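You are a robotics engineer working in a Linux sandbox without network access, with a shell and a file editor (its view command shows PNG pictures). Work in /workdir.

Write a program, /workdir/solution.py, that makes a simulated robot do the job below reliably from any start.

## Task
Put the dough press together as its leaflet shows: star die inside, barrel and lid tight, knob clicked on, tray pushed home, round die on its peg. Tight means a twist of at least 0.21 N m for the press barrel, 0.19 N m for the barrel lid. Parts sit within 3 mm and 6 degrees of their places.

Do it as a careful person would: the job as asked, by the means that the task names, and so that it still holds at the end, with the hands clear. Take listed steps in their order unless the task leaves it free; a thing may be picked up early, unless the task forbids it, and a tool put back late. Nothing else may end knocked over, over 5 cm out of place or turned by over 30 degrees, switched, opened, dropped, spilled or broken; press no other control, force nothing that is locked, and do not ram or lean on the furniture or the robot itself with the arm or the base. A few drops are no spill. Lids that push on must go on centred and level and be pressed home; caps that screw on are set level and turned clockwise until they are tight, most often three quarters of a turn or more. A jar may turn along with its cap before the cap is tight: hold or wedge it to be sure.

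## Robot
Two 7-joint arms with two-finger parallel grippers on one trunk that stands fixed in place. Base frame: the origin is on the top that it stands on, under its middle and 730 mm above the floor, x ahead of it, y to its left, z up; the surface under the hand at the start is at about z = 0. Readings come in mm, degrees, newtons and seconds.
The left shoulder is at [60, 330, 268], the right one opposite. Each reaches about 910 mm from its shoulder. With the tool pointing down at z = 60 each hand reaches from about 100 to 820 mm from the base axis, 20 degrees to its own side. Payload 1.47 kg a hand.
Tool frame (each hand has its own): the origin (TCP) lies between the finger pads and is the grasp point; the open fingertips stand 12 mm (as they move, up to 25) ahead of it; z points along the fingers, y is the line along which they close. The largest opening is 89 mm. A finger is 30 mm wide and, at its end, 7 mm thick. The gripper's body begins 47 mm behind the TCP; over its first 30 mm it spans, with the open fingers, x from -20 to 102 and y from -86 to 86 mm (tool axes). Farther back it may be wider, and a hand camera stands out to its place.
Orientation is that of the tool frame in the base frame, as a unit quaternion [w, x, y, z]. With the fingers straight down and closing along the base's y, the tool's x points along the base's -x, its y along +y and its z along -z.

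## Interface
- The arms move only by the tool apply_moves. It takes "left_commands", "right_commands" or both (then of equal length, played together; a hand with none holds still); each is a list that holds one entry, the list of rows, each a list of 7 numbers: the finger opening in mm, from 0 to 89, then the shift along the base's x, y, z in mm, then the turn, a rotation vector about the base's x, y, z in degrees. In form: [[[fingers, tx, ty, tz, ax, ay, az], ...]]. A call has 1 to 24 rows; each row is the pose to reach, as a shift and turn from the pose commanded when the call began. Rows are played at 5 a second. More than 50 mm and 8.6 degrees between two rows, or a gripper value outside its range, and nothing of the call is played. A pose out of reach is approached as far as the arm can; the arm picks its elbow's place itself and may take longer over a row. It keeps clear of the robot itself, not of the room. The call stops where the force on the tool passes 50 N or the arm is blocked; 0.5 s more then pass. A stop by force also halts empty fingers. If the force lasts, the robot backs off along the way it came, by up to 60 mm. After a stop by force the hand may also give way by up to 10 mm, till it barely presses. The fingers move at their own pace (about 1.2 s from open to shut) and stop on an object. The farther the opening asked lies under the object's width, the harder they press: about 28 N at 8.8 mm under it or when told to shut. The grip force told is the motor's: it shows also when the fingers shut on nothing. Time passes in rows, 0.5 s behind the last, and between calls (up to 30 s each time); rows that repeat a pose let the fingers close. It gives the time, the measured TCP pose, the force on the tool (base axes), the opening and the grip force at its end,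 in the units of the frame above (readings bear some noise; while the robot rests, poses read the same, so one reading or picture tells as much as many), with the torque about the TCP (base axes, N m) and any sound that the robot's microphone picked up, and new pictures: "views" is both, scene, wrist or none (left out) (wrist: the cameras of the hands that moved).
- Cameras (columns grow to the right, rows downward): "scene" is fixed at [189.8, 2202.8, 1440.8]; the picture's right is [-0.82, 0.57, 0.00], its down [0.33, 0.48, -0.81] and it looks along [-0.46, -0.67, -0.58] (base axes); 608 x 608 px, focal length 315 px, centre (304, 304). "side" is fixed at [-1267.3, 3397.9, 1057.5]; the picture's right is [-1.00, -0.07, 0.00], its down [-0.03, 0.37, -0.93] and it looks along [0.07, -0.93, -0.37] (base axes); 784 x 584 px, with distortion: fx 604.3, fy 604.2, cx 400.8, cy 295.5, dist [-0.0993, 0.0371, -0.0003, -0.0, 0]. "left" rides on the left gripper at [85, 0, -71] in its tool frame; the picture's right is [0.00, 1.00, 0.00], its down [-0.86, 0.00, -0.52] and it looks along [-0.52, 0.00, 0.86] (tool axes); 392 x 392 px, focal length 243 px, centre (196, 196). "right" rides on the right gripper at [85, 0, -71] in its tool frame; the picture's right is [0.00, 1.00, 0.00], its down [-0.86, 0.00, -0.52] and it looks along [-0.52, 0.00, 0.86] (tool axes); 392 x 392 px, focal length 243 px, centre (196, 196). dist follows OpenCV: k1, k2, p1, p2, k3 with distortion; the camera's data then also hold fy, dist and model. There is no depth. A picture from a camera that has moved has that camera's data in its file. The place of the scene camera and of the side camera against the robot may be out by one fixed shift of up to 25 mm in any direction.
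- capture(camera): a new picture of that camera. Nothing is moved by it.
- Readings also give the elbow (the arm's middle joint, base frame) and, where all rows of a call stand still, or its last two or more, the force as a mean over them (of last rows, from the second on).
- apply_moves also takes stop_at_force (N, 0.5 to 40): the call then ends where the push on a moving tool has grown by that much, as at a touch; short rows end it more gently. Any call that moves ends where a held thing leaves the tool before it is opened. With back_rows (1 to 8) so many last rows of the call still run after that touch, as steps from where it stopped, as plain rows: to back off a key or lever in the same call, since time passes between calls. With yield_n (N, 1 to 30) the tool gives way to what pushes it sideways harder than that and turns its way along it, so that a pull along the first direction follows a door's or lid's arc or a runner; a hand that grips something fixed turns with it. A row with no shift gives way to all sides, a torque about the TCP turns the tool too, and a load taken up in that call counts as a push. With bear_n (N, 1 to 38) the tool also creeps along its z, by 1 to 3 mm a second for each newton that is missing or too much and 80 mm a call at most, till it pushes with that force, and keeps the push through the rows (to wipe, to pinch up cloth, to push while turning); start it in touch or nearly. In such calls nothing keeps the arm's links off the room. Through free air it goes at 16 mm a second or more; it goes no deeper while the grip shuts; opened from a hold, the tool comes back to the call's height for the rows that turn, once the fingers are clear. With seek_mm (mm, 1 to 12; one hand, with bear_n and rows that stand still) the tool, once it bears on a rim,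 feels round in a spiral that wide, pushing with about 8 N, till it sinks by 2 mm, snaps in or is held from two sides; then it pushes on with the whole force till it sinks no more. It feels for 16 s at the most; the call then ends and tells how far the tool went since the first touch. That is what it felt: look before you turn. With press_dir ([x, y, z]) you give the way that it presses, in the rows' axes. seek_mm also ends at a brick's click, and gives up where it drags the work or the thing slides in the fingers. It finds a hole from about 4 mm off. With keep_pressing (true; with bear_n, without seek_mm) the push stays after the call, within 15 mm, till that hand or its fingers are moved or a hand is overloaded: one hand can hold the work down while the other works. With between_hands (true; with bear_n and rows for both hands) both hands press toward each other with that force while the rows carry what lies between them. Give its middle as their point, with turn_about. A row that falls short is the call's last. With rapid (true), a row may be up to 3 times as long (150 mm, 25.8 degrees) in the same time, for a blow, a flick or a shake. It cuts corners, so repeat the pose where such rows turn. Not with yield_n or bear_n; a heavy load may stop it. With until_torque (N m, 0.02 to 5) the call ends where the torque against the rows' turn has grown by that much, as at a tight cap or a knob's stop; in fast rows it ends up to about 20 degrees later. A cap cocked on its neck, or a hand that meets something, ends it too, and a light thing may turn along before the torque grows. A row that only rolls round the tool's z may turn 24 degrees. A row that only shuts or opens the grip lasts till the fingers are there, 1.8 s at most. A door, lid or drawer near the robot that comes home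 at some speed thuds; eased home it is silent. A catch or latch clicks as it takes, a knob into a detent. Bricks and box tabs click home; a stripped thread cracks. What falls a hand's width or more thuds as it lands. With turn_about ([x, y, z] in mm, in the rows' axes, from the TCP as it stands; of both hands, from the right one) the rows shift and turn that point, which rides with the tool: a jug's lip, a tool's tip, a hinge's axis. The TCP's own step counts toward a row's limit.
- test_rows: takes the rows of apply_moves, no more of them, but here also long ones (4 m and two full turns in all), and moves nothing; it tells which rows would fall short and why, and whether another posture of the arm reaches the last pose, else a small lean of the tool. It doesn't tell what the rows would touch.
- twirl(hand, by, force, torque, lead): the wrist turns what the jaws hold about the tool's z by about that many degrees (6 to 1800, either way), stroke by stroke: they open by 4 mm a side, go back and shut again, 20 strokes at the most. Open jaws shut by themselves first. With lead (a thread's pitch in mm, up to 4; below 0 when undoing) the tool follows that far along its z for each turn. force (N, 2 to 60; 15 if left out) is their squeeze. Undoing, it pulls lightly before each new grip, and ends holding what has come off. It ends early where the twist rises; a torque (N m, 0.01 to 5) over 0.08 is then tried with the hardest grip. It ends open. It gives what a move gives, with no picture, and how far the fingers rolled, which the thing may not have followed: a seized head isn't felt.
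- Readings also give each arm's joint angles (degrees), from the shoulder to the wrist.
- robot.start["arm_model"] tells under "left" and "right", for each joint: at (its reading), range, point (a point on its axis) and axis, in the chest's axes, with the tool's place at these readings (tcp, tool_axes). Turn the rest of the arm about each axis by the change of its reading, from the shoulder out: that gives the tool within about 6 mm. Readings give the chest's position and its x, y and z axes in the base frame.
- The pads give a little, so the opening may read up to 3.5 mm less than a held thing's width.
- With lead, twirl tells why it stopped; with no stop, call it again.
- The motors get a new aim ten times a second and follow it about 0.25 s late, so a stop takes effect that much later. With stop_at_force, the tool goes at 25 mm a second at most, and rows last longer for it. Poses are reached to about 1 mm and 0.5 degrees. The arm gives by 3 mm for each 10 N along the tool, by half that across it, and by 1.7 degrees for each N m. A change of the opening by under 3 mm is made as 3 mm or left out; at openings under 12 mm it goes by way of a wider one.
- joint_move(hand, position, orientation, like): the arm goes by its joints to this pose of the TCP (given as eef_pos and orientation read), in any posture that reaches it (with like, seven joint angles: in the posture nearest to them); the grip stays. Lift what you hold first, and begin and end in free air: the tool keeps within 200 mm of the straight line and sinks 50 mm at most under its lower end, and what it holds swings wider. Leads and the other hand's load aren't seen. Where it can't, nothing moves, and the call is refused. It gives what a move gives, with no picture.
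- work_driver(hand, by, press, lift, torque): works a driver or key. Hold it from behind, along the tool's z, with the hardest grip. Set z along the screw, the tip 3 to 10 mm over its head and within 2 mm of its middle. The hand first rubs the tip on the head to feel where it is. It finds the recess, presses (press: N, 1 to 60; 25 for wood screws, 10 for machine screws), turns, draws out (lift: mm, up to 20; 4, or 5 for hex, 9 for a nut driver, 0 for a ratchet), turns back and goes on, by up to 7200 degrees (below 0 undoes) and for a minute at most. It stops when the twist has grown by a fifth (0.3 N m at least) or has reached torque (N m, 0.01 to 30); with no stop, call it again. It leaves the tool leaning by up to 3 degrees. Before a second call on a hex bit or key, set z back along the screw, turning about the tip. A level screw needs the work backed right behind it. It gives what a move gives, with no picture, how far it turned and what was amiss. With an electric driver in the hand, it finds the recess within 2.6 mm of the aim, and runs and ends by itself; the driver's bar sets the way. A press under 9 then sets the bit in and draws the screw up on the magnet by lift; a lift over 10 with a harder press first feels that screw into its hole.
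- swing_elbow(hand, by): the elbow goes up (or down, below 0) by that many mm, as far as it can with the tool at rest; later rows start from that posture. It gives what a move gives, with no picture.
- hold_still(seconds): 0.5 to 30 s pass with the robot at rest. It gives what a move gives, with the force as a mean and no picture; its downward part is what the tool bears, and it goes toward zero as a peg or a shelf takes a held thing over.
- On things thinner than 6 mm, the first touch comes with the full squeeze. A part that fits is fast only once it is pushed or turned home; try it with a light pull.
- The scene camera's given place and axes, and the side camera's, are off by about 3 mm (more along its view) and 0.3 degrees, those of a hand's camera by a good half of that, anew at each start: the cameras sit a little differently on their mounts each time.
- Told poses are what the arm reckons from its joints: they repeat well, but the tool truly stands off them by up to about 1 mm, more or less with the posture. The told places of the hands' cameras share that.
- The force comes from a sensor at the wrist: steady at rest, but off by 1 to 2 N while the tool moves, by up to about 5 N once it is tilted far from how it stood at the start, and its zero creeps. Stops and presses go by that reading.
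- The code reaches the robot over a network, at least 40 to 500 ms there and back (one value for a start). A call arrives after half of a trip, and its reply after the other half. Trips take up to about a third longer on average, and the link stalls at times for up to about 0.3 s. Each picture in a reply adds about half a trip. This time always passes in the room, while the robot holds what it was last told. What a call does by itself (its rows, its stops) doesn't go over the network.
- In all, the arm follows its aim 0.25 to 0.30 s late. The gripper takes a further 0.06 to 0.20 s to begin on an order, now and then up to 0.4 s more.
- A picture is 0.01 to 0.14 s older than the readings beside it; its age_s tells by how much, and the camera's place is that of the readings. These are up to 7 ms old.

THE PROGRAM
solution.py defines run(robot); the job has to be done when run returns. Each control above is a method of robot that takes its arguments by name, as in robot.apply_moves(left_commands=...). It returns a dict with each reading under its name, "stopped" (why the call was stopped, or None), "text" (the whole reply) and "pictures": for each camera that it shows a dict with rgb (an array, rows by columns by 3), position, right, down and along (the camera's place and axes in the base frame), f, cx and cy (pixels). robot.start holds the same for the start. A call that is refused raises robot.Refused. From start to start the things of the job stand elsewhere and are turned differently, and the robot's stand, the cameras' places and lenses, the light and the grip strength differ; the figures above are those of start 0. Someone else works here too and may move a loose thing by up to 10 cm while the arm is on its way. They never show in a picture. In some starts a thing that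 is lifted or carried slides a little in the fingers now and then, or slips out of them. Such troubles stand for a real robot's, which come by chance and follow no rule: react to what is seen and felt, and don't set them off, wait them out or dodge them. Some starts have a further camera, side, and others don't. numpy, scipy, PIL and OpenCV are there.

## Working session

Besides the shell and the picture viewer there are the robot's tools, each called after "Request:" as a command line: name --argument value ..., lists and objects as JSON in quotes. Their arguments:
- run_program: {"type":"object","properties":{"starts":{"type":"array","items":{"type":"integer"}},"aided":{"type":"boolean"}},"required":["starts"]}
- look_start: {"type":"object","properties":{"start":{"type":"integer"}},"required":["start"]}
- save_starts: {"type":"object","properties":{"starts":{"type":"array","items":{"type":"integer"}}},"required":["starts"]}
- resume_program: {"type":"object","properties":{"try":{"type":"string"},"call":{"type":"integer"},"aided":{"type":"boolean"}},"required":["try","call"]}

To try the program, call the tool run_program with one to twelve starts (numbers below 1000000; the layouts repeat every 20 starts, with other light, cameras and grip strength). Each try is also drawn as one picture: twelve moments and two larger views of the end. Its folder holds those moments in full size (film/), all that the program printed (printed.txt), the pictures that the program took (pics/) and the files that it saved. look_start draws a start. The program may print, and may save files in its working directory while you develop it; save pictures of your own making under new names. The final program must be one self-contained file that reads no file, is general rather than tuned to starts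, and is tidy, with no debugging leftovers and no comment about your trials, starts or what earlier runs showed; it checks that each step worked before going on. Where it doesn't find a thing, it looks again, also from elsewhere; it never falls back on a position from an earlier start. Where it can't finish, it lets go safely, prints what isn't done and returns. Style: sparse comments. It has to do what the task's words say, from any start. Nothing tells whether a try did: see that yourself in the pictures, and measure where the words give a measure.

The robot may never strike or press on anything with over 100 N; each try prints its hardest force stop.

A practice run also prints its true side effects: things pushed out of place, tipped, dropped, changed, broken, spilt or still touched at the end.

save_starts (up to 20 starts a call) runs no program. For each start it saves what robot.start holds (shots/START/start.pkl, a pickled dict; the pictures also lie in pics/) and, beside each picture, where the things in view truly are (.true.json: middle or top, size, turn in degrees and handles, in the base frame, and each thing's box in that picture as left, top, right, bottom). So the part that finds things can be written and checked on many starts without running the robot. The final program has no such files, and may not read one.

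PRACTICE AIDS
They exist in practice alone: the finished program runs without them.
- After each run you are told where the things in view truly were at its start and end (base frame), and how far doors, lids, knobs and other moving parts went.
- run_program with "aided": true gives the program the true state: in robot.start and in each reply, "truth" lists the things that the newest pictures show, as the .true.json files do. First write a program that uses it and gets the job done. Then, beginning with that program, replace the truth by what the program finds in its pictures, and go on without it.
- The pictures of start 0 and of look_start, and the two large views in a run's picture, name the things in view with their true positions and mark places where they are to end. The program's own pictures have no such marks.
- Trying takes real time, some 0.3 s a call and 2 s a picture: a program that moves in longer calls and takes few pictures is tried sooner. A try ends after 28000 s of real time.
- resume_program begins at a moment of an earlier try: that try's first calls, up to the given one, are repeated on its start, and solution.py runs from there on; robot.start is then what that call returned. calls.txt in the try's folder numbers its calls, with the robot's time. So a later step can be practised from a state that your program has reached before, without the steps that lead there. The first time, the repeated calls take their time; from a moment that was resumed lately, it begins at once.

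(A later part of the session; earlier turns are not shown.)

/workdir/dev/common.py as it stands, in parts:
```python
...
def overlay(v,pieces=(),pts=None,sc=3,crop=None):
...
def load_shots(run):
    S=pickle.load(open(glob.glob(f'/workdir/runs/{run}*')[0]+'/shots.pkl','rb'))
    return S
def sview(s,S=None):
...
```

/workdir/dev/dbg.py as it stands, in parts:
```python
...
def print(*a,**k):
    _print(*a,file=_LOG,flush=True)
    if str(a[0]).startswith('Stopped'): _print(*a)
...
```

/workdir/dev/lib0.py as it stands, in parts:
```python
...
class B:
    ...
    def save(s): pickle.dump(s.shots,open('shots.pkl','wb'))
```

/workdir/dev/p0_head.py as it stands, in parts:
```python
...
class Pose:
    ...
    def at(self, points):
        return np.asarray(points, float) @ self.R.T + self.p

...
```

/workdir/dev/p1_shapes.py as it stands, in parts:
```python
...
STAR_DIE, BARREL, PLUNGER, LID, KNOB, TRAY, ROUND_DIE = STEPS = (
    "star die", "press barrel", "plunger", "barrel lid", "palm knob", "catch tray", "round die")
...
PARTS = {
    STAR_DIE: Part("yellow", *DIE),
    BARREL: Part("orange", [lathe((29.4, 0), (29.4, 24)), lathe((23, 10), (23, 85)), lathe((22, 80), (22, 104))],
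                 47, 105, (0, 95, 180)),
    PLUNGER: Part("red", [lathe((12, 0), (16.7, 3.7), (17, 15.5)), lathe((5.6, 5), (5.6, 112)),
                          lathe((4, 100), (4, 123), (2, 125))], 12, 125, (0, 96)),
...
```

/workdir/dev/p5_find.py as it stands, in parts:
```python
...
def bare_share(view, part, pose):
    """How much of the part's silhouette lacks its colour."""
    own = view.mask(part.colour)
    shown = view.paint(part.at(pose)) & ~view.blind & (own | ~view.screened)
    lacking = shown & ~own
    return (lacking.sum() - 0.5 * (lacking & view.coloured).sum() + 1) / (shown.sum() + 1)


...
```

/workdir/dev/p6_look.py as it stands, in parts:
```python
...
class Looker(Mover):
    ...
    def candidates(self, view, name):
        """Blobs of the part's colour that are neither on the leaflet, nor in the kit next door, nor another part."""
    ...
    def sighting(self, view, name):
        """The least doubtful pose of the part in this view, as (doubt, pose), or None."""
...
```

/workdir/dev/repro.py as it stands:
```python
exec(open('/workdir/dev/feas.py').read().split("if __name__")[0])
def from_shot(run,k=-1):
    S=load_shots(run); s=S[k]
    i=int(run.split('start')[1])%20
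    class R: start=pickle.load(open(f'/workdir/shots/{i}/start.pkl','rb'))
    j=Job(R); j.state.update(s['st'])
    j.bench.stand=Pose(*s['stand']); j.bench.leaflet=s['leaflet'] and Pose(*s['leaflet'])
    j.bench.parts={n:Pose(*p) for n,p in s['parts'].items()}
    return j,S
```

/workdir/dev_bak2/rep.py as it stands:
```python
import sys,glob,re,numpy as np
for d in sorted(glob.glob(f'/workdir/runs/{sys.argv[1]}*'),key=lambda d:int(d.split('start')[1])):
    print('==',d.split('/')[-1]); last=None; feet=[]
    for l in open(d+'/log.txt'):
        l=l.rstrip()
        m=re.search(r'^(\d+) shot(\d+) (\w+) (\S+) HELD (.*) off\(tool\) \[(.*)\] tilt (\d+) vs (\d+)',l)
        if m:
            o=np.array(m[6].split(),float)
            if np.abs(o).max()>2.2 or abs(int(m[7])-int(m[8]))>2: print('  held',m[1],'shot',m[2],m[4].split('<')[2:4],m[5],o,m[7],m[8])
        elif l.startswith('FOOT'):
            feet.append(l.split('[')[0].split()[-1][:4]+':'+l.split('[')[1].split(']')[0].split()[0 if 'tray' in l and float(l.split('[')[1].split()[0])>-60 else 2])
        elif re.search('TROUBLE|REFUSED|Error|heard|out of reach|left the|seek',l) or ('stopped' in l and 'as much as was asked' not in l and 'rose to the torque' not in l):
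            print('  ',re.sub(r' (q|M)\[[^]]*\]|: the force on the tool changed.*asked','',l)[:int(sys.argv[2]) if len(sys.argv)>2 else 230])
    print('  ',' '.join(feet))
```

```bash
cd /workdir; python3 dev/rep.py 019 170 | uniq -c | cut -c1-190 | awk '/== /{n=0} {n++; if(n<28 || /cpu.*calls/) print}'
```

```text
      1 == 019_start3
      1   held 119 shot 22 ['check_hold', 'fetch'] press barrel [0.5 0.1 3.9] 1 0
      1    184 t347.8 l leg<follow<travel<fetch<lower  p[415.6 -30.4 164.4] tilt0.1 F[-0.1  0.  -0.1] w42.1/0.1 like-err25 !! heard: thud | stopped (left hand): the held thing left 
      1    TROUBLE Trouble the barrel lid slipped out of the fingers
      1    EXAMINE barrel lid [ 463.4 -148.6   20.5] tilt 180 truth ([463.0, -149.0, 10.0], 180) cpu1.6
      2    TROUBLE Awkward there was no way to take the barrel lid
      1    EXAMINE barrel lid [ 463.3 -148.6   20.5] tilt 180 truth ([463.0, -149.0, 10.0], 180) cpu1.9
      2    TROUBLE Awkward there was no way to take the barrel lid
      1    EXAMINE barrel lid [ 463.  -148.9   20.5] tilt 180 truth ([463.0, -149.0, 10.0], 180) cpu1.5
      2    TROUBLE Awkward there was no way to take the barrel lid
      1    EXAMINE barrel lid [ 463.3 -148.5   20.5] tilt 180 truth ([463.0, -149.0, 10.0], 180) cpu1.4
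      2    TROUBLE Awkward there was no way to take the barrel lid
      1    EXAMINE barrel lid [ 463.2 -148.8   20.5] tilt 180 truth ([463.0, -149.0, 10.0], 180) cpu2.2
      2    TROUBLE Awkward there was no way to take the barrel lid
      1    EXAMINE barrel lid [ 463.  -148.9   17.2] tilt 180 truth ([463.0, -149.0, 10.0], 180) cpu1.9
      2    TROUBLE Awkward there was no way to take the barrel lid
      1    EXAMINE barrel lid [ 463.1 -148.3   16.6] tilt 180 truth ([463.0, -149.0, 10.0], 180) cpu2.5
      2    TROUBLE Awkward there was no way to take the barrel lid
      1    EXAMINE barrel lid [ 463.1 -148.8   20.5] tilt 180 truth ([463.0, -149.0, 10.0], 180) cpu1.7
      2    TROUBLE Awkward there was no way to take the barrel lid
      1    EXAMINE barrel lid [ 463.4 -148.6   18. ] tilt 180 truth ([463.0, -149.0, 10.0], 180) cpu1.9
      2    TROUBLE Awkward there was no way to take the barrel lid
      1    EXAMINE barrel lid [ 463.2 -148.7   18. ] tilt 180 truth ([463.0, -149.0, 10.0], 180) cpu2.1
      2    TROUBLE Awkward there was no way to take the barrel lid
      1    EXAMINE barrel lid [ 462.8 -148.5   17.6] tilt 180 truth ([463.0, -149.0, 10.0], 180) cpu2.2
      2    TROUBLE Awkward there was no way to take the barrel lid
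      1    Stopped, as there was no way to take the barrel lid. Not fitted: barrel lid, palm knob, catch tray, round die.
      1    (-0.1) (-0.4) (-0.4) t 650.4 cpu 56 calls 362
      1 == 019_start4
      1    (0.9) (-0.3) (-0.3) (0.9) (1.2) snap (0.5) (0.8) push -60.0 True  (-0.2) t 639.1 cpu 30 calls 327
      1 == 019_start5
      1   held 115 shot 20 ['check_hold', 'fetch'] press barrel [ 0.1 -0.4  3.8] 0 0
      1   held 306 shot 46 ['check_hold', 'lower'] round die [ 1.4  0.2 -4.8] 0 0
      1    (0.7) (0.3) (0.5) (0.1) (0.6) snap (-0.7) (0.7) push -57.2 True  (0.2) t 691.4 cpu 28 calls 320
      1 == 019_start6
      1    129 t227.7 r leg<follow<travel<fetch<lower  p[ 452.2 -180.6  214. ] tilt5.2 F[-0.7  0.2  0. ] w33.2/0.1 like-err11 !! heard: thud | stopped (right hand): the held thing l
      1    TROUBLE Trouble the press barrel slipped out of the fingers
      1    EXAMINE press barrel [ 429.7 -106.1   26.8] tilt 95 truth ([430.0, -107.0, 27.0], 95) cpu1.4
      1    EXAMINE press barrel [199.3 -39.   52.5] tilt 0 truth ([200.0, -40.0, 53.0], 0) cpu1.8
      1   held 300 shot 52 ['check_hold', 'fetch'] palm knob [ 1.   0.1 -0.6] 4 0
      1   held 305 shot 53 ['check_hold', 'lower'] palm knob [ 0.8 -0.2 -0.9] 4 0
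      1    (0.2) (-0.1) (0.3) (0.4) (1.2) snap (0.0) (0.3) push -22.6 True  (0.5) t 855.4 cpu 49 calls 412
      1 == 019_start7
      1    (0.2) (-0.2) (0.0) (0.1) (0.5) snap (-0.2) (0.4) push -60.1 True  (0.0) t 623.9 cpu 27 calls 301
      1 == 019_start8
      1    TROUBLE Awkward there was no way to take the plunger
      1    TROUBLE Awkward there was no way to take the palm knob
      1    (0.6) (-0.1) (0.2) (0.4) (1.2) snap (-0.1) (0.5) push -57.4 True  (0.4) t 729.1 cpu 52 calls 364
      1 == 019_start9
      1    TROUBLE Awkward there was no way to take the palm knob
      1    TROUBLE Awkward there was no way to take the catch tray
      1    TROUBLE Awkward there was no way to take the round die
      1    (0.0) (-0.2) (0.1) (0.2) (0.7) snap (-0.3) (0.4) push -75.8 True  (0.2) t 739.9 cpu 40 calls 377
      1 == 019_start12
      1    TROUBLE Awkward there was no way to take the star die
      1    104 t165.8 r leg<follow<travel<set_down<move  p[ 393.  -382.2  186. ] tilt11.0 F[0.9 0.4 2.8] w32.9/0.0 like-err28 !! stopped (right hand): the held thing left the tool
      1    TROUBLE Trouble the press barrel slipped out of the fingers
      1    EXAMINE press barrel [ 586.2 -404.8   26.8] tilt 95 truth ([587.0, -404.0, 27.0], 95) cpu2.2
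      1    TROUBLE Awkward there was no way to take the press barrel
      1    EXAMINE press barrel [ 357.5 -319.5   26.8] tilt 95 truth ([358.0, -320.0, 27.0], 95) cpu1.9
      1    EXAMINE press barrel [ 439.8 -358.5   52.5] tilt 0 truth ([441.0, -359.0, 53.0], 0) cpu1.3
      1    TROUBLE Awkward there was no way to take the palm knob
      1    307 t586.2 r rise<pick<move<straighten<fetch  p[ 93.1  -9.4 113.7] tilt14.9 F[0.6 0.  0.2] w26.9/0.1 !! stopped in row 5 (right hand): the held thing left the tool
      1    TROUBLE Trouble the palm knob slipped out of the fingers
      1    EXAMINE palm knob [92.6  0.8 15. ] tilt 0 truth ([93.0, 1.0, 15.0], 0) cpu1.7
      1    TROUBLE Awkward there was no way to take the palm knob
      1    EXAMINE palm knob [92.6  0.8 15. ] tilt 0 truth ([93.0, 1.0, 15.0], 0) cpu1.8
      1    TROUBLE Awkward there was no way to take the palm knob
      1    EXAMINE palm knob [92.4  0.4 15. ] tilt 0 truth ([93.0, 1.0, 15.0], 0) cpu1.3
      1    TROUBLE Awkward there was no way to take the palm knob
      1    EXAMINE palm knob None tilt None truth ([441.0, 360.0, 15.0], 0) cpu1.6
      1    EXAMINE palm knob None tilt None truth ([441.0, 360.0, 15.0], 0) cpu1.2
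      1    EXAMINE palm knob None tilt None truth ([441.0, 360.0, 15.0], 0) cpu1.9
      1    EXAMINE palm knob None tilt None truth ([441.0, 360.0, 15.0], 0) cpu1.5
      1    EXAMINE palm knob [440. 360.  15.] tilt 0 truth ([441.0, 360.0, 15.0], 0) cpu1.3
      1   held 501 shot 99 ['check_hold', 'fetch'] palm knob [ 0.9  0.1 -0.9] 6 0
      1   held 506 shot 100 ['check_hold', 'lower'] palm knob [ 0.5 -0.4 -0.5] 6 0
      1    TROUBLE Awkward there was no way to take the catch tray
      1    558 t967.8 l rise<pick<fetch<start_tray<slide_in  p[419.3 324.7 115. ] tilt10.1 F[-0.3  0.2  0. ] w42.0/0.0 !! stopped in row 5 (left hand): the held thing left the tool
      1    TROUBLE Trouble the catch tray slipped out of the fingers
      1    (0.3) (-0.2) (-0.1) (0.3) (1.1) snap (-0.3) (0.3) push -75.1 True  (0.4) t 1148.7 cpu 86 calls 674
      1 == 019_start13
      1    TROUBLE Awkward there was no way to take the barrel lid
      1    (0.2) (0.0) (0.2) (0.1) (0.9) snap (-0.3) (0.7) push -54.9 True  (0.2) t 816.8 cpu 40 calls 346
      1 == 019_start14
      1    EXAMINE palm knob None tilt None truth ([205.0, -417.0, 15.0], 0) cpu1.3
      1    EXAMINE palm knob None tilt None truth ([205.0, -417.0, 15.0], 0) cpu1.5
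      1    EXAMINE palm knob None tilt None truth ([205.0, -417.0, 15.0], 0) cpu1.3
      1    EXAMINE palm knob None tilt None truth ([205.0, -417.0, 15.0], 0) cpu1.6
      1    EXAMINE palm knob None tilt None truth ([205.0, -417.0, 15.0], 0) cpu1.9
      1    EXAMINE palm knob None tilt None truth ([205.0, -417.0, 15.0], 0) cpu2.0
      1    EXAMINE palm knob None tilt None truth ([205.0, -417.0, 15.0], 0) cpu1.8
      1    EXAMINE palm knob [ 203.3 -417.9   15. ] tilt 0 truth ([205.0, -417.0, 15.0], 0) cpu1.6
      1    TROUBLE Awkward there was no way to take the palm knob
      1    EXAMINE palm knob [ 440.9 -440.3   15. ] tilt 0 truth ([442.0, -440.0, 15.0], 0) cpu1.4
      1    TROUBLE Trouble the catch tray is not home
      1    EXAMINE catch tray [347.9 -71.9  28. ] tilt 0 truth ([348.0, -72.0, 29.0], 9) cpu1.8
      1   held 481 shot 96 ['check_hold', 'fetch'] catch tray [-2.8  0.1  0.1] 8 0
      1   held 484 shot 97 ['check_hold', 'start_tray'] catch tray [-2.5 -0.2 -0.1] 8 0
      1    TROUBLE Trouble the catch tray is not home
      1    EXAMINE catch tray [348.  -75.6  31.2] tilt 0 truth ([348.0, -76.0, 29.0], 9) cpu1.4
      1   held 545 shot 105 ['check_hold', 'fetch'] catch tray [-2.   1.2  3.4] 9 0
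      1   held 548 shot 106 ['check_hold', 'start_tray'] catch tray [-2.1  0.7  3.2] 9 0
      1    TROUBLE Trouble the catch tray is not home
      1    EXAMINE catch tray [347.8 -73.   30.3] tilt 0 truth ([348.0, -73.0, 29.0], 9) cpu1.4
      1   held 612 shot 114 ['check_hold', 'fetch'] catch tray [-1.7  0.5  2.5] 9 0
      1   held 615 shot 115 ['check_hold', 'start_tray'] catch tray [-1.9  0.   2.1] 9 0
      1    TROUBLE Trouble the catch tray is not home
      1    EXAMINE catch tray [347.3 -74.   27.8] tilt 0 truth ([349.0, -74.0, 29.0], 9) cpu1.3
      1    TROUBLE Awkward there was no way to take the round die
      1    (0.3) (0.2) (0.4) (0.6) (0.3) snap (-0.8) (4.8) push -22.0 False  (4.9) push -25.0 False  (5.0) push -35.9 False  (4.9) push -28.5 False  (-0.4) t 1255.3 cpu 69 calls 715
      1 == 019_start15
      1    REFUSED leg<follow<travel<set_down<move it found no way there; nothing moved
      1    TROUBLE Refusal joint_move was refused: it found no way there; nothing moved
      1   held 273 shot 45 ['check_hold', 'start_tray'] catch tray [0.5 0.3 4.4] 0 0
      1    TROUBLE Trouble the catch tray is not home
      1    EXAMINE catch tray [295.9  77.5  31.1] tilt 0 truth ([298.0, 77.0, 29.0], 9) cpu1.5
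      1   held 342 shot 53 ['check_hold', 'fetch'] catch tray [-1.5 -0.6  2.5] 9 0
      1   held 345 shot 54 ['check_hold', 'start_tray'] catch tray [-1.5 -0.6  2.9] 9 0
      1    (0.8) (-0.3) (-0.2) (0.0) (0.4) snap (-0.6) (4.4) push -78.3 False  (-0.1) push -34.8 True  (-0.1) t 847.4 cpu 31 calls 407
      1 == 019_start16
      1    TROUBLE Awkward there was no way to take the press barrel
      1    TROUBLE Awkward there was no way to take the palm knob
      1    TROUBLE Awkward there was no way to take the catch tray
      1    (0.8) (0.3) (0.5) (0.8) (1.4) snap (0.2) (0.6) push -75.2 True  (0.6) t 721.7 cpu 47 calls 381
```

```bash
cd /workdir; for s in 14 15; do n=$(grep -n "tray is not home" runs/019_start$s/log.txt | head -1 | cut -d: -f1); m=$(head -$n runs/019_start$s/log.txt | grep -n "CHOOSE catch" | tail -1 | cut -d: -f1); sed -n "$m,${n}p" runs/019_start$s/log.txt | grep -v "leg<\|still_there" | sed -E 's/ q\[[^]]*\]//; s/<(fetch|slide_in|fit)[^ ]*//; s/\(.*hand\).*//' | cut -c1-170; echo; done
```

```text
CHOOSE catch tray [187.1 255.   13. ] tilt 0 truth ([188.0, 257.0, 13.0], 0) left n60 cpu0.5
395 t727.8 r rise<park<travel<pick  p[369.6 -71.4 295.2] tilt0.2 F[-0.2 -0.4  0.3] M[0.07, -0.02, 0.01] w0.0/22.2
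401 t738.3 l grip<pick  p[175.9 213.6 147.4] tilt30.1 F[-0.3 -0.6  0.1] M[0.08, -0.03, 0.0] w68.0/0.0
404 t741.5 l go<pick  p[175.9 214.   92.5] tilt30.2 F[ 0.1 -1.1  0.3] M[0.11, 0.02, 0.03] w68.0/0.0
407 t744.4 l go<pick  p[175.3 214.3  87.1] tilt30.2 F[-0.2 -0.7  0.1] M[0.08, -0.02, 0.01] w68.0/0.1
408 t747.4 l touch<close_on<pick {'stop_at_force': 8} p[175.9 214.4  37.2] tilt30.2 F[-0.1 -0.6  0.4] M[0.05, 0.0, 0.01] w68.0/0.1
409 t749.1 l grip<close_on<pick  p[175.9 214.4  37.4] tilt30.1 F[-0.3 -0.6  1. ] M[0.04, -0.01, 0.01] w56.1/27.5
411 shot86 left pick
SLIDE 0.1198682357309277
412 t753.4 l rise<pick  p[176.9 214.  116.7] tilt30.1 F[-0.2 -0.9  0. ] M[0.08, -0.01, 0.0] w56.1/27.8
ROUTE 2 cpu0.1
416 shot87 left check_hold HELD catch tray off(tool) [-0.5 -0.4 -0. ] tilt 0 vs 0
SLIDE -0.35537686250476686
417 t759.1 l go<start_tray  p[206.8 -71.8  73.3] tilt30.0 F[ 0.2  0.  -0.4] M[0.01, 0.05, 0.0] w56.1/27.9
419 shot88 left check_hold<start_tray HELD catch tray off(tool) [ 0.2 -0.   0. ] tilt 0 vs 0
SLIDE 0.06726572500485357
FOOT catch tray [-119.1   -0.1   36.1] cpu0.0
FOOT catch tray [-119.1   -0.1   36.1] cpu0.0
420 t764.4 l start_tray {'stop_at_force': 4} p[206.1 -72.7  56.2] tilt30.6 F[ 0.  -0.3  0.2] M[0.05, 0.02, 0.05] w56.1/27.9 !! stopped in row 15 
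FOOT catch tray [-119.5   -0.9   19.2] cpu0.0
FOOT catch tray [-119.5   -0.9   19.2] cpu0.0
421 t765.9 l start_tray {'stop_at_force': 4} p[205.5 -72.8  55.5] tilt30.3 F[ 0.2 -0.2 -0.1] M[0.02, -0.01, 0.02] w56.1/27.8 !! stopped in row 4 
FOOT catch tray [-120.3   -1.    18.2] cpu0.0
FOOT catch tray [-120.3   -1.    18.2] cpu0.0
422 t767.3 l start_tray {'stop_at_force': 4} p[206.5 -72.4  55.5] tilt30.3 F[ 0.1 -0.2 -0.1] M[0.01, -0.01, 0.01] w56.1/28.2 !! stopped in row 4 
FOOT catch tray [-119.3   -0.5   18.2] cpu0.0
FOOT catch tray [-119.3   -0.5   18.2] cpu0.0
423 t768.9 l start_tray {'stop_at_force': 4} p[206.  -72.6  54.2] tilt30.6 F[ 0.3  0.  -0.1] M[0.0, 0.0, 0.02] w56.1/27.7 !! stopped in row 4 
424 t774.4 l touch<start_tray {'stop_at_force': 8} p[273.8 -72.   56.7] tilt30.1 F[-1.6 -0.2  4.7] M[-0.14, -0.1, -0.03] w56.1/27.7
425 t777.3 l touch<start_tray {'stop_at_force': 8} p[304.  -72.4  57.1] tilt29.9 F[-1.1 -0.5  4.6] M[-0.12, 0.09, -0.01] w56.1/27.8
FOOT catch tray [-22.   -1.1  19.5] cpu0.0
426 t779.3 l grip<let_go<start_tray  p[304.2 -71.9  57.1] tilt29.8 F[ 0.2 -0.2  0.1] M[0.02, 0.04, 0.02] w69.9/0.1
427 t780.6 l go<start_tray  p[285.6 -71.8  85.3] tilt30.1 F[ 0.2 -0.3  0. ] M[0.04, 0.03, 0.03] w69.9/0.1
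428 t782.3 l rise<travel<push_home  p[286.1 -71.5  93.5] tilt30.1 F[ 0.  -0.1 -0.2] M[0.02, -0.01, 0.02] w69.9/0.0
430 t785.8 l grip<push_home  p[260.1 -72.3 157.8] tilt20.1 F[ 0.  -0.2  0.2] M[0.03, 0.01, 0.02] w0.0/19.1
431 t787.5 l go<push_home  p[260.4 -72.   77.2] tilt20.1 F[ 0.2 -0.5  0.3] M[0.08, 0.05, 0.04] w0.0/19.1
432 t790.1 l touch<push_home {'stop_at_force': 5.0} p[260.  -72.1  47.6] tilt20.1 F[ 0.1 -0.4  0.4] M[0.07, 0.04, 0.03] w0.0/19.5
433 t792.1 l touch<push_home {'stop_at_force': 8} p[267.1 -72.1  45.3] tilt24.4 F[-0.8  0.1  0. ] M[0.03, -0.03, 0.03] w0.0/19.3 !! stopped in row 6 
434 t793.6 l touch<push_home {'stop_at_force': 8} p[267.2 -72.   45.1] tilt24.6 F[-1.   0.4  0.4] M[0.01, 0.04, 0.02] w0.0/22.1 !! stopped in row 4 
435 t794.7 l go<push_home  p[263.5 -72.   45.2] tilt24.6 F[ 0.1 -0.1  0.1] M[0.01, 0.03, 0.01] w0.0/19.1
436 t796.0 l go<feel<push_home  p[263.5 -71.9  81.9] tilt24.6 F[ 0.3 -0.2  0.1] M[0.03, 0.05, 0.01] w0.0/19.0
437 t797.2 l grip<feel<push_home  p[263.4 -72.   82. ] tilt24.6 F[ 0.2 -0.2  0. ] M[0.04, 0.04, 0.02] w0.0/19.5
438 t798.3 l go<feel<push_home  p[281.4 -71.3  78. ] tilt25.1 F[ 0.  -0.2  0.1] M[0.03, 0.02, 0.02] w0.0/19.6
439 t801.5 l touch<feel<push_home {'stop_at_force': 5.0} p[281.  -72.   64.7] tilt25.0 F[-0.8  0.4  1.5] M[-0.01, 0.0, 0.0] w0.0/19.2 !! stopped in row 12 
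440 t802.9 l touch<feel<push_home {'stop_at_force': 5.0} p[280.9 -72.1  64.7] tilt25.0 F[-0.5  0.2  1.5] M[0.04, 0.02, 0.01] w0.0/19.5 !! stopped in row 4 
FEEL 4.8 cpu0.0
PUSH_HOME from -22.0 False cpu0.6
441 t804.0 l go<conclude  p[280.7 -71.4  89.5] tilt25.0 F[-0.2 -0.3 -0.1] M[0.04, -0.03, 0.02] w0.0/19.5
TROUBLE Trouble the catch tray is not home

CHOOSE catch tray [182.6 216.4  13. ] tilt 0 truth ([184.0, 217.0, 13.0], 0) left n60 cpu0.7
254 t567.5 l grip<pick  p[219.  185.3 144.9] tilt10.1 F[ 1.2 -0.4  0.4] M[0.05, 0.17, 0.01] w68.0/0.1
257 t571.1 l go<pick  p[220.2 185.7  90. ] tilt10.1 F[ 0.7 -0.5  0.6] M[0.07, 0.1, 0.0] w68.0/0.1
260 t574.4 l go<pick  p[220.7 185.5  85.1] tilt10.2 F[ 1.2 -0.3  0.7] M[0.02, 0.17, 0.03] w68.0/0.2
261 t577.4 l touch<close_on<pick {'stop_at_force': 8} p[220.6 185.3  34.5] tilt10.2 F[0.9 0.1 0.6] M[-0.03, 0.12, 0.03] w68.0/0.0
262 t579.1 l grip<close_on<pick  p[220.5 185.2  34.6] tilt10.2 F[ 0.7 -0.1  0.9] M[-0.01, 0.09, 0.02] w56.0/28.1
264 shot43 left pick
SLIDE 1.169043336347957
265 t582.8 l rise<pick  p[220.6 184.6 114.9] tilt10.2 F[ 1.  -0.1 -0.1] M[0.0, 0.12, 0.01] w56.0/27.9
ROUTE 3 cpu1.6
270 shot44 left check_hold HELD catch tray off(tool) [1.2 0.  0.5] tilt 0 vs 0
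SLIDE -2.4668426781791224
271 t595.7 l go<start_tray  p[152.1  78.4  67.3] tilt10.3 F[ 0.7 -0.2  0.2] M[0.03, 0.13, -0.01] w56.0/27.8
273 shot45 left check_hold<start_tray HELD catch tray off(tool) [0.5 0.3 4.4] tilt 0 vs 0
SLIDE 0.6117532282639375
FOOT catch tray [-119.6   -0.2   36.3] cpu0.0
FOOT catch tray [-119.6   -0.2   36.3] cpu0.0
274 t601.0 l start_tray {'stop_at_force': 4} p[152.   77.6  53. ] tilt10.3 F[ 0.8 -0.3  0.2] M[0.03, 0.12, 0.0] w56.0/27.9 !! stopped in row 13 
FOOT catch tray [-119.7   -1.    22.2] cpu0.0
FOOT catch tray [-119.7   -1.    22.2] cpu0.0
275 t602.9 l start_tray {'stop_at_force': 4} p[152.1  77.8  49.5] tilt10.7 F[ 0.9 -0.1  0.4] M[0.02, 0.16, -0.01] w56.0/27.6 !! stopped in row 5 
FOOT catch tray [-119.4   -0.6   19. ] cpu0.0
FOOT catch tray [-119.4   -0.6   19. ] cpu0.0
276 t604.6 l start_tray {'stop_at_force': 4} p[151.9  77.6  48.4] tilt10.4 F[ 0.8 -0.1  0.2] M[0.02, 0.14, -0.01] w56.0/28.6 !! stopped in row 4 
FOOT catch tray [-119.8   -1.1   17.7] cpu0.0
FOOT catch tray [-119.8   -1.1   17.7] cpu0.0
277 t606.2 l start_tray {'stop_at_force': 4} p[151.9  78.1  46.7] tilt10.3 F[ 0.9 -0.3  0.4] M[0.04, 0.18, 0.0] w56.0/27.6 !! stopped in row 4 
278 t610.2 l touch<start_tray {'stop_at_force': 8} p[193.3  77.8  49.6] tilt10.6 F[-0.5 -0.4  4.2] M[-0.07, -0.09, -0.04] w56.0/27.3
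FOOT catch tray [-78.3  -1.   19. ] cpu0.0
279 t612.4 l grip<let_go<start_tray  p[193.5  78.   49.5] tilt10.7 F[ 0.7 -0.2  0.4] M[0.03, 0.12, -0.01] w70.5/0.1
280 t613.9 l go<start_tray  p[187.5  78.9  82.7] tilt10.3 F[0.8 0.  0.4] M[0.01, 0.12, -0.02] w70.5/0.1
281 t616.8 l rise<park<travel<push_home  p[187.   78.7 192.8] tilt10.2 F[ 0.8 -0.3  0.3] M[0.04, 0.13, -0.01] w70.5/0.0
ROUTE 2 cpu0.1
ROUTE 2 cpu0.2
289 t633.1 r grip<push_home  p[165.4  78.4 166.6] tilt10.0 F[0.5 0.5 0.7] M[-0.07, 0.1, 0.01] w0.0/23.2
290 t635.0 r go<push_home  p[165.2  78.8  86.1] tilt10.0 F[0.3 0.2 0.7] M[-0.04, 0.05, 0.0] w0.0/22.5
291 t637.7 r touch<push_home {'stop_at_force': 5.0} p[165.2  78.4  56.5] tilt10.0 F[0.4 0.2 0.6] M[-0.03, 0.08, 0.0] w0.0/22.6
292 t642.9 r touch<push_home {'stop_at_force': 8} p[217.5  79.1  45.1] tilt24.8 F[-0.7  0.1  0.9] M[-0.01, 0.09, -0.03] w0.0/22.0 !! stopped in row 21 
293 t644.7 r touch<push_home {'stop_at_force': 8} p[217.7  79.   45.2] tilt24.4 F[-1.2  0.   0.6] M[-0.01, 0.08, -0.04] w0.0/22.0 !! stopped in row 4 
294 t645.9 r go<push_home  p[214.2  79.2  45.1] tilt24.4 F[0.4 0.2 0.8] M[-0.02, 0.08, -0.03] w0.0/22.5
295 t647.4 r go<feel<push_home  p[214.1  78.7  82.1] tilt24.4 F[0.4 0.3 0.4] M[-0.01, 0.07, -0.04] w0.0/22.6
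296 t648.7 r grip<feel<push_home  p[214.1  78.8  82. ] tilt24.4 F[0.4 0.2 0.5] M[-0.01, 0.07, -0.04] w0.0/23.0
297 t650.0 r go<feel<push_home  p[231.9  78.4  77.8] tilt25.1 F[0.2 0.2 0.7] M[-0.01, 0.05, -0.03] w0.0/22.3
298 t653.3 r touch<feel<push_home {'stop_at_force': 5.0} p[231.5  79.3  64.4] tilt25.1 F[-0.2  0.4  1.6] M[-0.02, 0.07, -0.03] w0.0/22.2 !! stopped in row 12 
299 t654.9 r touch<feel<push_home {'stop_at_force': 5.0} p[231.5  78.8  64.3] tilt25.2 F[-0.2  0.4  2.2] M[-0.01, 0.05, -0.02] w0.0/22.3 !! stopped in row 4 
FEEL 4.4 cpu0.0
PUSH_HOME from -78.3 False cpu1.1
300 t656.2 r go<conclude  p[232.   77.9  88.8] tilt25.1 F[0.4 0.2 0.7] M[0.0, 0.08, -0.03] w0.0/22.8
TROUBLE Trouble the catch tray is not home
```

```bash
cd /workdir; grep -n "SURVEY" runs/019_start14/log.txt | cut -c1-420; grep -n "shot\|EXAMINE palm" runs/019_start14/log.txt | sed -n '33,62p' | cut -c1-100;  n=$(grep -n "knob slipped" runs/019_start12/log.txt | head -1 | cut -d: -f1); sed -n "$((n-12)),$((n+75))p" runs/019_start12/log.txt | grep -v "leg<\|look_at" | sed -E 's/ q\[[^]]*\]//; s/<(fetch|slide_in|fit)[^ ]*//; s/\(.*hand\).*//' | cut -c1-150
```

```text
25:SURVEY [369.3 -71.5   0. ] 0.20 leaflet [523.9 -94.8   0. ] {'star die': np.float64(2.150230621364842), 'plunger': np.float64(2.916551702294757), 'barrel lid': np.float64(2.329865222973369), 'round die': np.float64(2.695694103101249), 'press barrel': np.float64(4.074640661014271), 'palm knob': np.float64(3.895920214031252), 'catch tray': np.float64(2.8031966542073463)} cpu6.8
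181:182 shot32 left check_hold<lower<screw_on<fit HELD barrel lid off(tool) [ 1.3 -0.  -0.1] tilt 0 
199:196 shot33 left still_there<pick<fetch<lower<click_on
202:200 shot34 left look_at<search<locate<fetch<lower
204:203 shot35 left look_at<search<locate<fetch<lower
206:206 shot36 left look_at<search<locate<fetch<lower
209:210 shot37 left look_at<search<locate<fetch<lower
211:213 shot38 left look_at<hunt<locate<fetch<lower
214:217 shot39 left look_at<examine<hunt<locate<fetch
216:220 shot40 left look_at<examine<hunt<locate<fetch
218:223 shot41 left look_at<examine<hunt<locate<fetch
219:EXAMINE palm knob None tilt None truth ([205.0, -417.0, 15.0], 0) cpu1.3
221:226 shot42 left look_at<hunt<locate<fetch<lower
223:229 shot43 left look_at<examine<hunt<locate<fetch
225:232 shot44 left look_at<examine<hunt<locate<fetch
227:235 shot45 left look_at<examine<hunt<locate<fetch
228:EXAMINE palm knob None tilt None truth ([205.0, -417.0, 15.0], 0) cpu1.5
230:238 shot46 left look_at<hunt<locate<fetch<lower
232:241 shot47 left look_at<examine<hunt<locate<fetch
234:244 shot48 left look_at<examine<hunt<locate<fetch
236:247 shot49 left look_at<examine<hunt<locate<fetch
237:EXAMINE palm knob None tilt None truth ([205.0, -417.0, 15.0], 0) cpu1.3
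239:250 shot50 left look_at<hunt<locate<fetch<lower
241:253 shot51 left look_at<examine<hunt<locate<fetch
243:256 shot52 left look_at<examine<hunt<locate<fetch
245:259 shot53 left look_at<examine<hunt<locate<fetch
246:EXAMINE palm knob None tilt None truth ([205.0, -417.0, 15.0], 0) cpu1.6
249:263 shot54 left look_at<hunt<locate<fetch<lower
252:267 shot55 left look_at<hunt<locate<fetch<lower
254:270 shot56 left look_at<examine<hunt<locate<fetch
256:273 shot57 left look_at<examine<hunt<locate<fetch
296 t573.8 r grip<pick<move<straighten  p[ 91.2  -9.7 171.7] tilt15.0 F[0.6 0.  0.3] M[0.0, 0.08, 0.0] w52.8/0.3
298 shot54 right still_there<pick<move<straighten
299 t576.7 r go<pick<move<straighten  p[91.6 -9.2 91.6] tilt15.0 F[0.6 0.  0.2] M[0.0, 0.08, 0.01] w52.8/0.0
301 shot55 right still_there<pick<move<straighten
302 t579.1 r go<pick<move<straighten  p[92.7 -8.2 86.7] tilt15.0 F[0.5 0.1 0.2] M[-0.01, 0.06, 0.01] w52.8/0.1
303 t581.9 r touch<close_on<pick<move<straighten {'stop_at_force': 8} p[93.2 -8.8 36.5] tilt15.0 F[0.5 0.1 0.3] M[-0.01, 0.06, 0.01] w52.8/0.0
304 t583.5 r grip<close_on<pick<move<straighten  p[93.3 -8.8 36.6] tilt15.0 F[0.5 0.1 0.7] M[-0.02, 0.08, 0.02] w42.0/28.2
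306 shot56 right pick<move<straighten
SLIDE -0.24049256354699003
307 t586.2 r rise<pick<move<straighten  p[ 93.1  -9.4 113.7] tilt14.9 F[0.6 0.  0.2] M[0.0, 0.09, 0.0] w26.9/0.1 !! stopped in row 5 
TROUBLE Trouble the palm knob slipped out of the fingers
ROUTE 3 cpu0.2
EXAMINE palm knob [92.6  0.8 15. ] tilt 0 truth ([93.0, 1.0, 15.0], 0) cpu1.7
TROUBLE Awkward there was no way to take the palm knob
CHOOSE palm knob [92.6  0.8 15. ] tilt 0 truth ([93.0, 1.0, 15.0], 0) right n540 cpu1.7
329 t626.9 r grip<pick<move<straighten  p[ 94.9   1.2 171.5] tilt29.9 F[ 0.9 -0.1  0. ] M[0.02, 0.11, -0.01] w52.8/0.0
331 shot61 right still_there<pick<move<straighten
332 t629.8 r go<pick<move<straighten  p[95.   0.6 91.6] tilt30.0 F[0.8 0.  0. ] M[0.01, 0.09, -0.01] w52.8/0.0
334 shot62 right still_there<pick<move<straighten
335 t632.2 r go<pick<move<straighten  p[95.1  0.5 86.6] tilt30.0 F[0.8 0.  0. ] M[0.01, 0.1, 0.0] w52.8/0.0
336 t635.0 r touch<close_on<pick<move<straighten {'stop_at_force': 8} p[94.9  0.8 37. ] tilt30.0 F[ 0.8 -0.1  0.1] M[0.01, 0.09, 0.0] w52.8/0.1
337 t636.4 r grip<close_on<pick<move<straighten  p[94.9  0.8 37.1] tilt30.0 F[0.9 0.  0.5] M[0.0, 0.1, 0.0] w42.0/28.3
339 shot63 right pick<move<straighten
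340 t639.1 r grip<pick<move<straighten  p[94.9  0.8 37.1] tilt30.0 F[0.8 0.  0. ] M[0.0, 0.1, 0.0] w58.4/0.1
341 t640.5 r go<pick<move<straighten  p[95.   0.4 91.8] tilt30.0 F[ 0.9 -0.1 -0.2] M[0.02, 0.11, -0.01] w58.4/0.0
ROUTE 3 cpu0.2
EXAMINE palm knob [92.6  0.8 15. ] tilt 0 truth ([93.0, 1.0, 15.0], 0) cpu1.8
TROUBLE Awkward there was no way to take the palm knob
CHOOSE palm knob [92.6  0.8 15. ] tilt 0 truth ([93.0, 1.0, 15.0], 0) right n540 cpu2.4
363 t674.8 r grip<pick<move<straighten  p[ 94.4   0.6 172. ] tilt30.0 F[0.7 0.2 0.1] M[-0.03, 0.09, 0.01] w52.5/0.1
365 shot68 right still_there<pick<move<straighten
366 t677.8 r go<pick<move<straighten  p[95.   0.9 91.3] tilt30.1 F[0.8 0.1 0.3] M[-0.02, 0.08, 0.01] w52.5/0.1
368 shot69 right still_there<pick<move<straighten
369 t680.1 r go<pick<move<straighten  p[95.   0.3 87. ] tilt30.1 F[0.8 0.2 0.2] M[-0.02, 0.08, 0.01] w52.5/0.2
370 t682.9 r touch<close_on<pick<move<straighten {'stop_at_force': 8} p[94.5  0.7 36.9] tilt30.1 F[0.8 0.1 0.1] M[-0.02, 0.08, 0.01] w52.5/0.1
371 t684.3 r grip<close_on<pick<move<straighten  p[94.5  0.6 37. ] tilt30.0 F[ 0.8 -0.1  0.8] M[-0.02, 0.07, 0.01] w42.0/27.8
373 shot70 right pick<move<straighten
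374 t687.0 r grip<pick<move<straighten  p[94.5  0.7 37. ] tilt30.0 F[0.7 0.1 0.1] M[-0.01, 0.08, 0.0] w58.4/0.0
375 t688.4 r go<pick<move<straighten  p[94.9  0.7 91.9] tilt30.0 F[0.9 0.1 0. ] M[0.0, 0.12, 0.0] w58.4/0.1
ROUTE 2 cpu0.1
```

```bash
cd /workdir/dev; export OMP_NUM_THREADS=1; sed -n 20,60p common.py; cat > t.py <<'E'
exec(open('/workdir/dev/repro.py').read())
S=load_shots('019_start12'); S2=load_shots('019_start14')
ims=[]
for s in (S[56],S[63],S2[33],S2[38],S2[39],S2[40]):
    v=sview(s); P=s['parts'].get(KNOB)
    pieces=PARTS[KNOB].at(Pose(*P)) if P else []
    if P: print(bare_share(v,PARTS[KNOB],Pose(*P)),Pose(*P).p)
    ims.append(overlay(v,pieces,sc=1))
Image.fromarray(np.vstack([np.hstack(ims[:3]),np.hstack(ims[3:])])).save('/workdir/v/a.png')
for k in range(0,34):
    if KNOB in S2[k]['parts']: print(k,S2[k]['parts'][KNOB][0].round(),end='; ')
E
python3 t.py | cut -c1-600
```

```text
            if 0<=x<im.shape[1] and 0<=y<im.shape[0]: im[y,x]=(0,255,255)
    if crop is not None:
        c,w=crop; x,y=(np.array(c)*sc).astype(int); im=np.pad(im,((w,w),(w,w),(0,0)))[y+w//2:y+w//2+w,x+w//2:x+w//2+w]
    return im[::-1,::-1]
def tile(ims,cols,out):
    ims=list(ims); ims+= [np.zeros_like(ims[0])]*(-len(ims)%cols)
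    Image.fromarray(np.vstack([np.hstack(ims[i:i+cols]) for i in range(0,len(ims),cols)])).save(out)
def load_shots(run):
    S=pickle.load(open(glob.glob(f'/workdir/runs/{run}*')[0]+'/shots.pkl','rb'))
    return S
def sview(s,S=None):
    v=shotview(s)
    f=s['fix'] or (S and next((t['fix'] for t in S if t['fix'] and t['hand']==s['hand']),None))
    if f: v.camera=v.told*Pose(*f)
    if s.get('stand'):
        b=Bench(); b.stand=Pose(*s['stand']); b.parts={n:Pose(*p) for n,p in s['parts'].items()}
        b.fitted={n for n,p in b.parts.items() if norm(p.p-b.stand.at(SEATS[n].pose().p))<1}
        v.screens=b.tower(); v.screened=v.paint(v.screens)
    return v
def true_pose(o):
    n=o['name']; c=np.array(o['centre'],float)
    if o['tilt']==0: return upright(c[0],c[1],o['yaw']+90,round(c[2]-PARTS[n].height/2-0.01))
def things(s): return {o['name']:o for o in s['truth'] or []}
def middle(n): return PARTS[n].middle
def tilt(p): return p.tilt
0.004938759383642829 [96.61 -9.31  0.  ]
1.0 [92.62  0.83  0.  ]
1.0 [506.64 232.09   0.  ]
7 [ 206. -419.    0.]; 8 [ 206. -419.    0.]; 9 [ 205. -419.    0.]; 10 [ 206. -419.    0.]; 11 [ 206. -419.    0.]; 12 [ 206. -419.    0.]; 13 [ 206. -419.    0.]; 14 [ 206. -419.    0.]; 15 [ 206. -419.    0.]; 16 [ 206. -419.    0.]; 17 [ 206. -419.    0.]; 18 [ 206. -419.    0.]; 19 [507. 232.   0.]; 20 [507. 232.   0.]; 21 [507. 232.   0.]; 22 [507. 232.   0.]; 23 [507. 232.   0.]; 24 [507. 232.   0.]; 25 [507. 232.   0.]; 26 [507. 232.   0.]; 27 [507. 232.   0.]; 28 [507. 232.   0.]; 29 [507. 232.   0.]; 30 [507. 232.   0.]; 31 [507. 232.   0.]; 32 [507. 232.   0.]; 33 [507. 232.   0.]; 
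```

View /workdir/v/a.png

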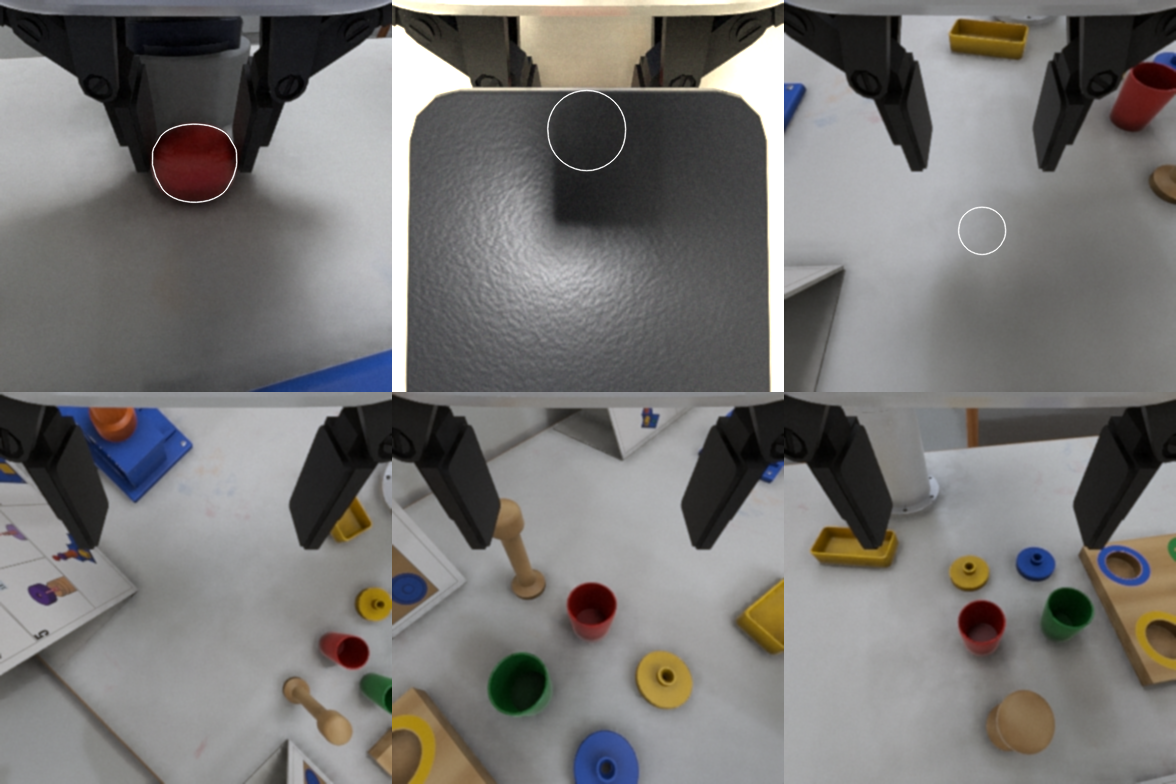

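```bash
cd /workdir/dev; export OMP_NUM_THREADS=1; cat > t.py <<'E'
exec(open('/workdir/dev/repro.py').read())
j,S2=from_shot('019_start14',18)
ims=[]
for s in (S2[18],):
    v=sview(s); P=S2[19]['parts'].get(KNOB)
    print(s['tag'],j.sighting(v,KNOB),[(b.area,b.hidden,b.centre) for b in j.candidates(v,KNOB)])
    print({n:p[0].round().tolist() for n,p in s['parts'].items()})
    ims.append(overlay(v,PARTS[KNOB].at(Pose(*P)),sc=2))
Image.fromarray(ims[0]).save('/workdir/v/a.png')
print([(o['name'],o['centre']) for s in S2[38:41] for o in s['truth'] if o['name'] not in PARTS][:14])
E
python3 t.py | cut -c1-900
```

```text
still_there<pick<fetch<lower<screw_on (np.float64(2.285585085365169), Pose(p=array([506.64, 232.09,   0.  ]), R=array([[ 1.  ,  0.03,  0.  ],
       [-0.03,  1.  ,  0.  ],
       [ 0.  ,  0.  ,  1.  ]]))) [(2106, np.float64(0.21794871794871795), array([ 25.09, 243.52])), (231, np.float64(0.0), array([197.74, 177.91]))]
{'plunger': [395.0, 121.0, 0.0], 'barrel lid': [451.0, 22.0, 0.0], 'round die': [170.0, -191.0, -0.0], 'palm knob': [206.0, -419.0, 0.0], 'catch tray': [189.0, 256.0, 0.0], 'star die': [369.0, -71.0, 84.0], 'press barrel': [540.0, 243.0, 0.0]}
[('caddy handle', [460.0, 430.0, 67.0]), ('dough press leaflet', [626.0, -94.0, 133.0]), ('dye pot', [360.0, 420.0, 29.0]), ('pot lid', [260.0, 420.0, 11.0]), ('dye pot', [360.0, 420.0, 29.0]), ('caddy handle', [460.0, 430.0, 67.0]), ('dye pot', [360.0, 520.0, 29.0]), ('pot lid', [260.0, 420.0, 11.0]), ('pot lid', [260.0, 520.0, 11.0]), ('pot caddy', [350.0, 690.0, 19.0]), ('dye pot caddy leaflet', [623.0, 690.0, 133.0]), ('caddy handle', [460.0, 430.0, 67.0]), ('dye pot', [360.0, 420.0, 29.0]), ('dye pot', [360.0, 520.0, 29.0])]
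```

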